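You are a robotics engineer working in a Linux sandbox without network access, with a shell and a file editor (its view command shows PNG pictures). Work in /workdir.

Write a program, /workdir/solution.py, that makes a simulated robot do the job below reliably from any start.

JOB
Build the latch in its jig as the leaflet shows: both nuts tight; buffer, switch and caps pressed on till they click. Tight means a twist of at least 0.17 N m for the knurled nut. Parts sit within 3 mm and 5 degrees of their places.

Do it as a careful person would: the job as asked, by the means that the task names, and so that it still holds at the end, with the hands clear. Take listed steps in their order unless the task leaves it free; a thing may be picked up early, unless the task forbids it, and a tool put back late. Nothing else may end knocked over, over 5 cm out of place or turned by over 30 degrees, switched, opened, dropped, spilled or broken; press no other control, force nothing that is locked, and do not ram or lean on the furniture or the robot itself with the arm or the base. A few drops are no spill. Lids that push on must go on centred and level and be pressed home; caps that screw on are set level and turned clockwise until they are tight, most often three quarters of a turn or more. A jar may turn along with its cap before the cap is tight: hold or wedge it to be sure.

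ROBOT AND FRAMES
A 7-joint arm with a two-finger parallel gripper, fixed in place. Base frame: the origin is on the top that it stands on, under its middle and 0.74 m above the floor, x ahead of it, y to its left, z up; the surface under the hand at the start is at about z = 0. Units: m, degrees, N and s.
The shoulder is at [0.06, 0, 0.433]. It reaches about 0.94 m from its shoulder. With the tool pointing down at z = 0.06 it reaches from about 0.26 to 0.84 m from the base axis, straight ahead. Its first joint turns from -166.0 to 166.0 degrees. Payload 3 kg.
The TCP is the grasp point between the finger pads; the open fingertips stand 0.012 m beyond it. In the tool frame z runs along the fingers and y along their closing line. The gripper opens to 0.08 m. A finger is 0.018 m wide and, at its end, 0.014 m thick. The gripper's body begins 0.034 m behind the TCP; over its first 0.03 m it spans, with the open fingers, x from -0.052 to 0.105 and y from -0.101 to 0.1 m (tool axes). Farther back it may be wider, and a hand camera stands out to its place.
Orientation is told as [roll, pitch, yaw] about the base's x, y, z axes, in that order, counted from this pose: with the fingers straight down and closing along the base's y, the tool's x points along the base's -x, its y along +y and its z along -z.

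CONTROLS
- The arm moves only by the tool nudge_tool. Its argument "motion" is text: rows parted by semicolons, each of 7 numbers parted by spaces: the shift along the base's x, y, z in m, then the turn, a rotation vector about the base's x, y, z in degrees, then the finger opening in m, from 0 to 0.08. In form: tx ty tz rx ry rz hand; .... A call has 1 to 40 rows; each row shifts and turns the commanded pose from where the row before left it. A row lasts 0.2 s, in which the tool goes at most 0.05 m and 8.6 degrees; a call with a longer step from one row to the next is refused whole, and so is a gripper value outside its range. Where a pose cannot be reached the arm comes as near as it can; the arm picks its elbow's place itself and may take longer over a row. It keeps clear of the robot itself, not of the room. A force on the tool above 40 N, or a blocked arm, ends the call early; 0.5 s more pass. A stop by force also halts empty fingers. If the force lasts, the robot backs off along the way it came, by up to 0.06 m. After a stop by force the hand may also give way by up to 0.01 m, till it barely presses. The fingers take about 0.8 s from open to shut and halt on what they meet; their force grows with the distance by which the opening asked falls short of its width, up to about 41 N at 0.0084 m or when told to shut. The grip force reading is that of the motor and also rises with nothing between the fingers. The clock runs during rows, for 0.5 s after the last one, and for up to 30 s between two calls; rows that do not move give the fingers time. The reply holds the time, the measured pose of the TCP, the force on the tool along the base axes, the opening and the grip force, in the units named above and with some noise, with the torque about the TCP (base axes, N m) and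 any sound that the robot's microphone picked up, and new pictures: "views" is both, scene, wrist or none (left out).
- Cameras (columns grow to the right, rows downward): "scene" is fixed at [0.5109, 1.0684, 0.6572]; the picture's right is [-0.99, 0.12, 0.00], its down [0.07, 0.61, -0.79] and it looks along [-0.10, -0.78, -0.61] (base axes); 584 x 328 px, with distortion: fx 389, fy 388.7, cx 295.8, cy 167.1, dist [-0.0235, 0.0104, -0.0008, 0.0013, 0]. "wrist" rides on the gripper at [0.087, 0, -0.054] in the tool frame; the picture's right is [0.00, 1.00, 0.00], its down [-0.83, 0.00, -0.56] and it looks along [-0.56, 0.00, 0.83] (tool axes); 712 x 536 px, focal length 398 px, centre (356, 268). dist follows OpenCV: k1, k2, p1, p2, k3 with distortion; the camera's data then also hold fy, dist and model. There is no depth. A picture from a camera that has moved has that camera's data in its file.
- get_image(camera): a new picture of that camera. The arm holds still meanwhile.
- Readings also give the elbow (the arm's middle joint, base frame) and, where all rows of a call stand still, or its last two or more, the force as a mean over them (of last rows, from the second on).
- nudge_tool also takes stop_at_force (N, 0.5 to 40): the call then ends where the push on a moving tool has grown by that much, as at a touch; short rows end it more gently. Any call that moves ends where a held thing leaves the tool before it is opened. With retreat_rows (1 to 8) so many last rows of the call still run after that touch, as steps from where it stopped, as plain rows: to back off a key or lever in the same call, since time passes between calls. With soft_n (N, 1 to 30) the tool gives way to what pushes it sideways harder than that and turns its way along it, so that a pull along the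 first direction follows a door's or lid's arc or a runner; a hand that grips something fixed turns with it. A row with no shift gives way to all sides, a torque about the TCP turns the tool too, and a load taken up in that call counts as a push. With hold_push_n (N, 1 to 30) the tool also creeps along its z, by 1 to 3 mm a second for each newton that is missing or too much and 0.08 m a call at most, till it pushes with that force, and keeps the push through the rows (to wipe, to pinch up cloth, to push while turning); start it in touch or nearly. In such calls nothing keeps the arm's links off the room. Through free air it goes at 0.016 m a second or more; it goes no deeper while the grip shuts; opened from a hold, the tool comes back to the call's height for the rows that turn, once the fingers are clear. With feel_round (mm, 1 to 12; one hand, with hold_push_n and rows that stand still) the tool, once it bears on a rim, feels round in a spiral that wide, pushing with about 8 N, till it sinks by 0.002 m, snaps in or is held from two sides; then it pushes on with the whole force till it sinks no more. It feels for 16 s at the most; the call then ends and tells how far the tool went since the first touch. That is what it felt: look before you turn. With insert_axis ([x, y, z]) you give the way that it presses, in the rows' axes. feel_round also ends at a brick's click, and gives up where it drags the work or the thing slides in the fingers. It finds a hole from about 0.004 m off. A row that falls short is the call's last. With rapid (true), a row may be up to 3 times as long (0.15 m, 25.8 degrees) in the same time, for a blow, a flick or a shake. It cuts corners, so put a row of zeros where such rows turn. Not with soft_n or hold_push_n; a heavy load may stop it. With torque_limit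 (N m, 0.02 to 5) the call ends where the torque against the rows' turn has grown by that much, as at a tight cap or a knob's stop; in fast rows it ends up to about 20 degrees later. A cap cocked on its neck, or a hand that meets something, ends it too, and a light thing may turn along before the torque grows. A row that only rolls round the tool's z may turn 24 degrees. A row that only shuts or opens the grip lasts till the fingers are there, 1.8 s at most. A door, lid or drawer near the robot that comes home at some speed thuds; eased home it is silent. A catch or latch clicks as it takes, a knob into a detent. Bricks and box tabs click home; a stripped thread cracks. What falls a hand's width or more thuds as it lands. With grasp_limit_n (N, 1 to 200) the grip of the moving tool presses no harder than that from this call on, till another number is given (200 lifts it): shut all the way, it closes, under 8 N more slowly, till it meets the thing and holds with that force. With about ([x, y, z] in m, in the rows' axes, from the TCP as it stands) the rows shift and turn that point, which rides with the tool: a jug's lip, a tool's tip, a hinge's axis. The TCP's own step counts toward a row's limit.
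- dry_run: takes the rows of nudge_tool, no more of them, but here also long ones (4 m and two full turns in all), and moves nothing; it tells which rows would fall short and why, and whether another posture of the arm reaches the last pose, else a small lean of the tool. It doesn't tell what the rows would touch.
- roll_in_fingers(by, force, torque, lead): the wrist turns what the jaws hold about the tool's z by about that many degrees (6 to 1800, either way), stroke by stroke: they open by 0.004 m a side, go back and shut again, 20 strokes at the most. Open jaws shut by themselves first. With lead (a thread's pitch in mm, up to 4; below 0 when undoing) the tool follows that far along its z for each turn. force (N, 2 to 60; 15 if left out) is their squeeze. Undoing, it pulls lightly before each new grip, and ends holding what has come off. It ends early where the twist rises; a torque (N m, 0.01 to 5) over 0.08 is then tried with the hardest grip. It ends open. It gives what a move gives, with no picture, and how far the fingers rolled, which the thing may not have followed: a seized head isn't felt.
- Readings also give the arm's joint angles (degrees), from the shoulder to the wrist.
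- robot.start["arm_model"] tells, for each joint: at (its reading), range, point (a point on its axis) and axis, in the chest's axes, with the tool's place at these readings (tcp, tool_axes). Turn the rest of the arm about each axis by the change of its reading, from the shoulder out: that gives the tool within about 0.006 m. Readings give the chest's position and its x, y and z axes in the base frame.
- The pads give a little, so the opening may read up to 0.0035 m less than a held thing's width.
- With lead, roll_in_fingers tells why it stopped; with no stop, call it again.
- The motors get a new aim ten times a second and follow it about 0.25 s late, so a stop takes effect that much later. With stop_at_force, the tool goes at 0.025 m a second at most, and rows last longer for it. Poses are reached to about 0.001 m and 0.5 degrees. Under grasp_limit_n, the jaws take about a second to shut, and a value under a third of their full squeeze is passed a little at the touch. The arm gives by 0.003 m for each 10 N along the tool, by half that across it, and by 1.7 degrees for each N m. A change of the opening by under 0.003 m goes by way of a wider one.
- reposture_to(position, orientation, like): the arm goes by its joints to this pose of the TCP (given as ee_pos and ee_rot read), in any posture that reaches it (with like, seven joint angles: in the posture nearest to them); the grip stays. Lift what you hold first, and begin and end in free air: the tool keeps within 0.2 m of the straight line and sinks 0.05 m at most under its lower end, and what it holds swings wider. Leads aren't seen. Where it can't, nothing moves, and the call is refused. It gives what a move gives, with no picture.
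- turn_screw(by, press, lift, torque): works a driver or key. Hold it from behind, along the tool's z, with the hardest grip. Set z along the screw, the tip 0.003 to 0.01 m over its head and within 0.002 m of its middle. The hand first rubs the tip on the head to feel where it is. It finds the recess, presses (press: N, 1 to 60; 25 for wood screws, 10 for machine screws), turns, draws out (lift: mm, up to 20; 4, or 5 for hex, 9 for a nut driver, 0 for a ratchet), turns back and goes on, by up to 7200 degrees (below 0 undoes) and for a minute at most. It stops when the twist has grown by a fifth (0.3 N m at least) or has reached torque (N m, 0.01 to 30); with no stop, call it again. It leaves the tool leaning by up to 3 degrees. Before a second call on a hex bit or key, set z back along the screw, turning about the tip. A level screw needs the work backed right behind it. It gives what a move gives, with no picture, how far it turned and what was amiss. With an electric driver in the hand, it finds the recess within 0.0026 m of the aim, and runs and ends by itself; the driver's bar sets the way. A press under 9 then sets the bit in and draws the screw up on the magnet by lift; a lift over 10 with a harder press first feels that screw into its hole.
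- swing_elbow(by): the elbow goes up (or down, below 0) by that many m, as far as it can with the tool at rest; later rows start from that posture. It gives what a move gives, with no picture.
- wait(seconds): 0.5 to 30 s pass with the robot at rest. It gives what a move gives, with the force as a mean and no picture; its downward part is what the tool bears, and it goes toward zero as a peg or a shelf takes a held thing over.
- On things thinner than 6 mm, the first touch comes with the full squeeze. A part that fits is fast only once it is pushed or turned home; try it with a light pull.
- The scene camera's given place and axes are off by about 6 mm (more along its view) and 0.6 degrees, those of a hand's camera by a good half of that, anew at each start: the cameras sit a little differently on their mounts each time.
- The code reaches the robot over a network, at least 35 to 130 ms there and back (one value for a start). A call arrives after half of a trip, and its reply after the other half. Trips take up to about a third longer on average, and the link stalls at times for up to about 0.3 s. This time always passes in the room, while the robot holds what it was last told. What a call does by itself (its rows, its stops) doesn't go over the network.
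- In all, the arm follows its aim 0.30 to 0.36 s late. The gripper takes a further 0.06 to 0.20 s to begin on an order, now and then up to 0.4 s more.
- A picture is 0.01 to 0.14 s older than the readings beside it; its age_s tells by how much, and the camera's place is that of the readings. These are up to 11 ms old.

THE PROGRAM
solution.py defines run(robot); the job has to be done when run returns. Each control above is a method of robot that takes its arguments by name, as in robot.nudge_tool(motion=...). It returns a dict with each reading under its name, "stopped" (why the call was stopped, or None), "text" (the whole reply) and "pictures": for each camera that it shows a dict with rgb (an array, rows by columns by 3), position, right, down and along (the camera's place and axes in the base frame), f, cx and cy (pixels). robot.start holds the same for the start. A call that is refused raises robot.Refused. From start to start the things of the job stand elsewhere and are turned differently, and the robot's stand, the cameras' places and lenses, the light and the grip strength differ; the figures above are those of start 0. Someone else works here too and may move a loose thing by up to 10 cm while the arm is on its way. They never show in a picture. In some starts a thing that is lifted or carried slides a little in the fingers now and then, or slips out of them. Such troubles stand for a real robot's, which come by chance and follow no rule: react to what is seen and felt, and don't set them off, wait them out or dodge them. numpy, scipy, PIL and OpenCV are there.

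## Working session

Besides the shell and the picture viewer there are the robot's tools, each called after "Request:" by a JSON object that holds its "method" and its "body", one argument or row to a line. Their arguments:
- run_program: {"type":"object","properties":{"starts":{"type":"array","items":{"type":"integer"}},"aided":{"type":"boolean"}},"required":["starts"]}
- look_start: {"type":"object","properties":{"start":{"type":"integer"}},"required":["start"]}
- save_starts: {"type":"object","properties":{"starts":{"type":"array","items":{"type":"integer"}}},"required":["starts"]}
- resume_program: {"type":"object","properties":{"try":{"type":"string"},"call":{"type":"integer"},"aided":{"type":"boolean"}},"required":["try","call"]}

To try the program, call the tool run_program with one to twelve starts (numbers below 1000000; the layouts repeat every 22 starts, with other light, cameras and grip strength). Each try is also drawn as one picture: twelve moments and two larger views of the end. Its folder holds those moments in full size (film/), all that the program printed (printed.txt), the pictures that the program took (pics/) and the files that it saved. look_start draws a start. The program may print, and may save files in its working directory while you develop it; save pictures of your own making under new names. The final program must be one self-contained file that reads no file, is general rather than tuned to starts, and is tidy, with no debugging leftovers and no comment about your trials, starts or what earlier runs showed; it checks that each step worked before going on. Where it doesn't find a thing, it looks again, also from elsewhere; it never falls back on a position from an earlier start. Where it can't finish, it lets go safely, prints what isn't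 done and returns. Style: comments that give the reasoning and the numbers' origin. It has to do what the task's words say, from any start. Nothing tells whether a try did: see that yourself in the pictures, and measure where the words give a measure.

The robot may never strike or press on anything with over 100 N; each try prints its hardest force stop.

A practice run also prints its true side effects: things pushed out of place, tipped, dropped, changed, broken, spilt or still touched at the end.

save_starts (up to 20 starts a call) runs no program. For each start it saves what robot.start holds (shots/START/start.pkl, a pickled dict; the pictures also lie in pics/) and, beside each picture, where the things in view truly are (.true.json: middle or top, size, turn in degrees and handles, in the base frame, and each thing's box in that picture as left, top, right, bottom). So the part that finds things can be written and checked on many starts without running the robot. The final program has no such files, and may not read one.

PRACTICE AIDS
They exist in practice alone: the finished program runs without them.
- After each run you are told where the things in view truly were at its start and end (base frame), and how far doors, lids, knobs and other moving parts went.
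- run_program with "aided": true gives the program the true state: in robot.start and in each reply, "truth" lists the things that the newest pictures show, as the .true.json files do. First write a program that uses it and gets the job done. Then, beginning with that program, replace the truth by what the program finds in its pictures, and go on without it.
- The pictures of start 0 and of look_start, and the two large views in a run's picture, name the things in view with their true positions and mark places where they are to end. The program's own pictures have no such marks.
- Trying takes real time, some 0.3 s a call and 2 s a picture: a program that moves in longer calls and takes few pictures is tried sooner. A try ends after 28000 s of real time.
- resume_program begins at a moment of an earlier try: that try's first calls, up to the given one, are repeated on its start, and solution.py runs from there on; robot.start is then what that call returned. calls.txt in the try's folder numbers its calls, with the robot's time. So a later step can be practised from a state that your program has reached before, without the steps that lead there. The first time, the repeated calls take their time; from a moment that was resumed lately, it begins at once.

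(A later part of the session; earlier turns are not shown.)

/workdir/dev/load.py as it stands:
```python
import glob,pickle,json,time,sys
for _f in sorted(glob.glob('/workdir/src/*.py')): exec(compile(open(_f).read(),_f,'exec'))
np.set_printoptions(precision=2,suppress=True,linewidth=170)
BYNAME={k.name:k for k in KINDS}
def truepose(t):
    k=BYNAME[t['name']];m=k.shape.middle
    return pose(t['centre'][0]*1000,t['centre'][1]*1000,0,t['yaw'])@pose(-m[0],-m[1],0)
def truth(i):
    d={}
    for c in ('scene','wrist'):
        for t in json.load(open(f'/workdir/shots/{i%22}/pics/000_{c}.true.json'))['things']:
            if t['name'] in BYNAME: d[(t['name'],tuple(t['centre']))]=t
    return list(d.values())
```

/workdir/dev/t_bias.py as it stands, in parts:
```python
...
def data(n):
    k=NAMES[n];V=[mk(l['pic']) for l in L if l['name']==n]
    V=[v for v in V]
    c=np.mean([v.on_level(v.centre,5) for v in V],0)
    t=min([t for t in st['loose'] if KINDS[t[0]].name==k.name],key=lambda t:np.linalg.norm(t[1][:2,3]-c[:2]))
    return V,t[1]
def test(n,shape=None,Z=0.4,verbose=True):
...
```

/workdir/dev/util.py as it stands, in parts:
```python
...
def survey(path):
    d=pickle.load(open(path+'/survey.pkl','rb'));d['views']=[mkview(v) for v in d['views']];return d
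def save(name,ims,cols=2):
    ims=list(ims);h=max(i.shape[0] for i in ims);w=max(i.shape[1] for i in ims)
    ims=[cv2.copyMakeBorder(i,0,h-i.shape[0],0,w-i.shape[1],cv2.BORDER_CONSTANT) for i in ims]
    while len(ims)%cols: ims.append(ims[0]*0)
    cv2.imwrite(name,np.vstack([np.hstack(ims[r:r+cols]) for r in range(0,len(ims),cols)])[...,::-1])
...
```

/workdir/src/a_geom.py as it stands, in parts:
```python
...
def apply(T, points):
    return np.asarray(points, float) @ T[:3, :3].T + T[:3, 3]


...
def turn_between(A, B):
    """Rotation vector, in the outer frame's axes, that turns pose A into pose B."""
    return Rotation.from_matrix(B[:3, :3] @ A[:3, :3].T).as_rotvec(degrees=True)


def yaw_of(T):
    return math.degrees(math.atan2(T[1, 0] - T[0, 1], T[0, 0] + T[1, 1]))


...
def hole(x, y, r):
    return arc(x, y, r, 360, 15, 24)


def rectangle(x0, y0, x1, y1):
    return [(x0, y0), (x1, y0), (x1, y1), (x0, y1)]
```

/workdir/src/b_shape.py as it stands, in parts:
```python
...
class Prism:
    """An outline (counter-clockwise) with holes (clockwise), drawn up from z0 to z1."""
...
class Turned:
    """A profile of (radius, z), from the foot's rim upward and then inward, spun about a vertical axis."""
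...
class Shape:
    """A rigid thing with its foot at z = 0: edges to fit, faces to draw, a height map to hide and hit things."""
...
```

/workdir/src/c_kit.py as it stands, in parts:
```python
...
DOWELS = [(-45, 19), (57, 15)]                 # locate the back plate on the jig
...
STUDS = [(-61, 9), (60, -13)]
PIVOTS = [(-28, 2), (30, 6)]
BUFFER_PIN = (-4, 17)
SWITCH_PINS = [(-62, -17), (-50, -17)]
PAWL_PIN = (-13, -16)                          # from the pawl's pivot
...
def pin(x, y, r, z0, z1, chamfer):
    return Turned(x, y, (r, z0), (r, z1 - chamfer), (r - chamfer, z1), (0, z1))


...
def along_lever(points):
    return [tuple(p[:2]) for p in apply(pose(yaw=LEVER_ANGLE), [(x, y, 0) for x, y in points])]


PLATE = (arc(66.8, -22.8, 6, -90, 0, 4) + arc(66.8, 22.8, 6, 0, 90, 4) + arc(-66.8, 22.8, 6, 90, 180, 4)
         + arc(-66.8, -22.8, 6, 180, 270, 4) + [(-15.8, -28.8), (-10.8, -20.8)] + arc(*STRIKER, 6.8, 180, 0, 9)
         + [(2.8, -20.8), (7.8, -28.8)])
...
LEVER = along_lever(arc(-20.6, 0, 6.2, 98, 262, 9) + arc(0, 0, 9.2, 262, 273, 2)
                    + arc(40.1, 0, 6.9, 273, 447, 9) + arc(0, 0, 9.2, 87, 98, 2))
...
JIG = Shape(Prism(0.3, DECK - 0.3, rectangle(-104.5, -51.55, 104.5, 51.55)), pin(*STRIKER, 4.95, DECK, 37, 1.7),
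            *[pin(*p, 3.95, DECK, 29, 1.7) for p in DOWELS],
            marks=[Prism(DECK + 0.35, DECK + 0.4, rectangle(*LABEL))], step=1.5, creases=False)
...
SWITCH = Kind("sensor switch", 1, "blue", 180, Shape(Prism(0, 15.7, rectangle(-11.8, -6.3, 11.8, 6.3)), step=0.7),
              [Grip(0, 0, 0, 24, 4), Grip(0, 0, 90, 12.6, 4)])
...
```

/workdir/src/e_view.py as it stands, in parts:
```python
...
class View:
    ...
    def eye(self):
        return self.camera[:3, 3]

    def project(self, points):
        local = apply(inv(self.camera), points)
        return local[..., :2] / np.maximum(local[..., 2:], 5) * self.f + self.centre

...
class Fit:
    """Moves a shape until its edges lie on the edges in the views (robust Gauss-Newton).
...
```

```bash
cd /workdir; cat > /tmp/b.py <<'E'
__name__='x';exec(open('/workdir/dev/t_bias.py').read())
def back(z0,t,w,h,p): return Shape(Prism(z0, t, PLATE, *[hole(*p, 4.75) for p in DOWELS]), Prism(t, w, rectangle(-35.7, 26.3, 45.6, 28.8)),
    *[pin(*q, 2.9, t, 37.2+h, 1.0) for q in STUDS],pin(*PIVOTS[0], 2.95, t, 34.3+h, 1.2), pin(*PIVOTS[1], 2.95, t, 37.2+h, 1.2),
    *[pin(*q, 2.4, t, p, 0.6) for q in SWITCH_PINS + [BUFFER_PIN]], step=1.3)
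for a in ((0,2.9,20.8,0.1,10.7),(0.2,3,21,0.2,11),(0,3,20.8,0,10.8)): print(a,end=' ');test('back',back(*a))
for z0,t,w in ((0,2.9,20.5),(0,2.9,20),(0.2,3,20)):
  print(z0,t,w,end=' ');test('cover',Shape(Prism(z0, t, PLATE, *[hole(*p, 3.95) for p in STUDS + PIVOTS], hole(*np.add(PIVOTS[1], PAWL_PIN), 5.85)),Prism(t, w, rectangle(-22, 26.5, 17.8, 28.8)), step=1.3))
for z0,t,w in ((0,2.9,20.5),(0,3,21),(0.2,3,21)):
  print(z0,t,w,end=' ');test('lever',Shape(Prism(z0, t, LEVER, hole(0, 0, 3.85), hole(*PAWL_PIN, 3.4)),Prism(t, w, along_lever(rectangle(29.6, -1.3, 44.4, 1.3)))))
for z0,h in ((0,16),(0.2,15.9)): print(z0,h,end=' ');test('switch',Shape(Prism(z0, h, rectangle(-11.8, -6.3, 11.8, 6.3)), step=0.7))
for z0,h in ((0,15.3),(0.3,15),(0.3,15.2)): print(z0,h,end=' ');test('buffer',Shape(Turned(0, 0, (6.95, z0), (6.95, h-2.5), (5.45, h), (0, h)), step=0.7))
for z0,h in ((0,14.7),(0.3,14.4),(0.3,14.6)): print(z0,h,end=' ');test('cap',Shape(Turned(0, 0, (7.95, z0), (7.95, h-3), (5.9, h), (0, h)), step=0.7))
for z0,h in ((0,19.8),(0.3,19.7)): print(z0,h,end=' ');test('sleeve',Shape(Turned(0, 0, (7, z0), (7, h), (3.3, h), (3.3, z0)), step=0.7))
for z0,h in ((0,8.7),(0.2,8.5)): print(z0,h,end=' ');test('spring',Shape(Turned(0, 0, (9.45, z0), (9.45, h), (7.1, h), (7.1, z0)), step=0.7))
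for z0,h in ((0,15),(0.2,15)): print(z0,h,end=' ');test('nut',Shape(Turned(0, 0, (8, z0), (8, 5), (12, 5), (12, h), (3.5, h), (3.5, z0)), step=0.7))
E
python3 /tmp/b.py | sed 's/ side.*//'
```

```text
(0, 2.9, 20.8, 0.1, 10.7) back 10 support 0.77 free z -0.01 toward cam [-0.01 -0.01  0.24 -0.08  0.08  0.22 -0.11 -0.3  -0.15 -0.01]
(0.2, 3, 21, 0.2, 11) back 10 support 0.78 free z -0.14 toward cam [ 0.07  0.06  0.26 -0.05  0.16  0.23 -0.08 -0.14 -0.08  0.07]
(0, 3, 20.8, 0, 10.8) back 10 support 0.76 free z -0.07 toward cam [-0.   -0.    0.25 -0.07  0.1   0.22 -0.09 -0.31 -0.1   0.07]
0 2.9 20.5 cover 6 support 0.65 free z -0.20 toward cam [-0.29  0.05 -0.08 -0.06 -0.07 -0.07]
0 2.9 20 cover 6 support 0.67 free z -0.20 toward cam [-0.28  0.02 -0.15 -0.03 -0.04 -0.05]
0.2 3 20 cover 6 support 0.66 free z -0.30 toward cam [-0.26  0.03 -0.15 -0.02 -0.03 -0.04]
0 2.9 20.5 lever 4 support 0.83 free z 0.05 toward cam [-0.19 -0.18  0.08  0.01]
0 3 21 lever 4 support 0.81 free z -0.15 toward cam [-0.09 -0.09  0.17 -0.01]
0.2 3 21 lever 4 support 0.83 free z -0.18 toward cam [-0.08 -0.09  0.16 -0.03]
0 16 switch 9 support 0.91 free z -0.09 toward cam [ 0.06  0.06  0.19 -0.01  0.06 -0.16 -0.05  0.1  -0.13]
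0.2 15.9 switch 9 support 0.92 free z -0.05 toward cam [ 0.13  0.05  0.21 -0.    0.07 -0.11  0.04  0.11 -0.07]
0 15.3 buffer 4 support 0.91 free z -0.18 toward cam [ 0.    0.3  -0.02  0.18]
0.3 15 buffer 4 support 0.97 free z 0.07 toward cam [-0.03  0.27 -0.07 -0.32]
0.3 15.2 buffer 4 support 0.96 free z -0.10 toward cam [ 0.02  0.33 -0.03 -0.03]
0 14.7 cap 4 support 0.91 free z -0.08 toward cam [ 0.09 -0.01  0.1  -0.11]
0.3 14.4 cap 4 support 0.93 free z 0.10 toward cam [ 0.04 -0.    0.04 -0.3 ]
0.3 14.6 cap 4 support 0.96 free z -0.05 toward cam [ 0.09  0.05  0.09 -0.02]
0 19.8 sleeve 4 support 0.84 free z -0.34 toward cam [ 0.38  0.37  0.01 -0.13]
0.3 19.7 sleeve 4 support 0.92 free z -0.24 toward cam [ 0.29  0.28  0.01 -0.19]
0 8.7 spring 4 support 0.79 free z -0.16 toward cam [-0.11  0.27 -0.02  0.51]
0.2 8.5 spring 4 support 0.84 free z -0.00 toward cam [-0.22  0.19 -0.04  0.14]
0 15 nut 4 support 0.70 free z -0.04 toward cam [ 0.03  0.19 -0.06 -0.12]
0.2 15 nut 4 support 0.70 free z -0.04 toward cam [ 0.04  0.19 -0.06 -0.12]
```

```bash
cd /workdir; cat dev/main_survey.py | head -20; cat > /tmp/c.py <<'E'
exec(open('/workdir/dev/util.py').read())
for s in (0,2,3,8,16,21):
    d=survey(f'runs/011_start{s}')
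    V=d['views'][:9]
    for sl in (3,0):
        V=survey(f'runs/011_start{s}')['views'][:9]
        J=d['jig'].copy()
        if sl==0: J[2,3]=0.4
        f=Fit(V,JIG,J,(10,10,sl,0,0,5),reaches=(4,3,2,2),mount_slack=(5,5,5,.6,.6,.6))
        print(s,sl,f.at[:3,3],round(yaw_of(f.at),2),f.mount[:3,3],turn_between(np.eye(4),f.mount),round(f.support,2))
E
python3 /tmp/c.py
```

```text
def run(robot):
    global REC
    REC = robot = Rec(robot)
    s = Scout(robot); t=time.time()
    s.find_jig(); j0=s.room.jig
    s.find_leaflet(); L=inv(s.room.jig)@s.room.leaflet
    views=s.calibrate()
    m=s.arm.mount_error
    print('jig',s.room.jig[:3,3],round(yaw_of(s.room.jig),2),'leaflet',L[:2,3],round(yaw_of(L)),'mount',m[:3,3],turn_between(np.eye(4),m),len(views))
    n0=len(views)
    for v in s.sweep(list(views)):
        views.append(v); log(stance_of(v.tool),s.arm.reply['joint angles'],s.arm.reply['elbow'])
    pickle.dump(dict(jig=s.room.jig,leaflet=s.room.leaflet,mount=m,n0=n0,bench=s.bench_colour,views=[(cv2.imencode('.png',v.rgb)[1],v.camera,v.tool,v.opening) for v in views]),open('survey.pkl','wb'))
    print(len(views),s.arm.reply['time'],round(time.time()-t))
0 3 [480.68 296.61   0.89] -134.99 [0.79 1.42 0.4 ] [ 0.14 -0.21 -0.18] 0.82
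0 0 [480.66 296.62   0.4 ] -135.0 [0.72 1.15 0.77] [ 0.13 -0.19 -0.16] 0.82
2 3 [480.58 225.89   0.7 ] -135.02 [0.86 1.09 0.7 ] [ 0.09 -0.2  -0.17] 0.84
2 0 [480.57 225.89   0.4 ] -135.04 [0.82 0.9  0.95] [ 0.08 -0.19 -0.15] 0.84
3 3 [179.85 500.15   0.78] -89.92 [0.59 1.43 0.31] [ 0.22 -0.13 -0.12] 0.8
3 0 [179.85 500.16   0.4 ] -89.94 [0.52 1.21 0.61] [ 0.21 -0.11 -0.1 ] 0.8
8 3 [480.63  84.9    0.48] -134.92 [0.17 0.3  1.77] [ 0.01 -0.05 -0.12] 0.82
8 0 [480.63  84.9    0.4 ] -134.92 [0.15 0.27 1.85] [ 0.01 -0.05 -0.11] 0.82
16 3 [410.17 -85.14  -0.07] -44.91 [-0.29 -0.44  2.23] [-0.06  0.1   0.02] 0.87
16 0 [410.24 -85.18   0.4 ] -44.92 [-0.31 -0.13  1.83] [-0.04  0.09  0.03] 0.87
21 3 [551.45 225.87   0.54] -135.03 [0.79 0.55 1.06] [ 0.06 -0.23 -0.14] 0.83
21 0 [551.45 225.88   0.4 ] -135.04 [0.77 0.46 1.19] [ 0.05 -0.23 -0.12] 0.82
```

```bash
cd /workdir; cat > /tmp/b.py <<'E'
__name__='x';exec(open('/workdir/dev/t_bias.py').read())
V,at=data('switch');ims=[]
for v in V:
    p=v.project(apply(at,SWITCH.shape.middle)).astype(int);ims.append(cv2.resize(v.rgb[p[1]-60:p[1]+60,p[0]-60:p[0]+60],None,fx=3,fy=3,interpolation=cv2.INTER_CUBIC))
save('pics/m3.png',ims,5)
print(sorted({l['name'] for l in L}))
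E
python3 /tmp/b.py; ls runs/004_start0/pics runs/004_start0 | head -40
```

```text
['back', 'buffer', 'bush', 'cap', 'claw', 'cover', 'fing', 'jig', 'lever', 'nut', 'pawl', 'sleeve', 'spring', 'switch']
runs/004_start0:
calls.txt
film
film.png
pics
printed.txt
solution.py

runs/004_start0/pics:
000_scene.json
000_scene.png
000_wrist.json
000_wrist.png
002_wrist.json
002_wrist.png
003_wrist.json
003_wrist.png
005_wrist.json
005_wrist.png
006_wrist.json
006_wrist.png
007_wrist.json
007_wrist.png
008_wrist.json
008_wrist.png
010_wrist.json
010_wrist.png
011_wrist.json
011_wrist.png
012_wrist.json
012_wrist.png
013_wrist.json
013_wrist.png
015_scene.json
015_scene.png
```

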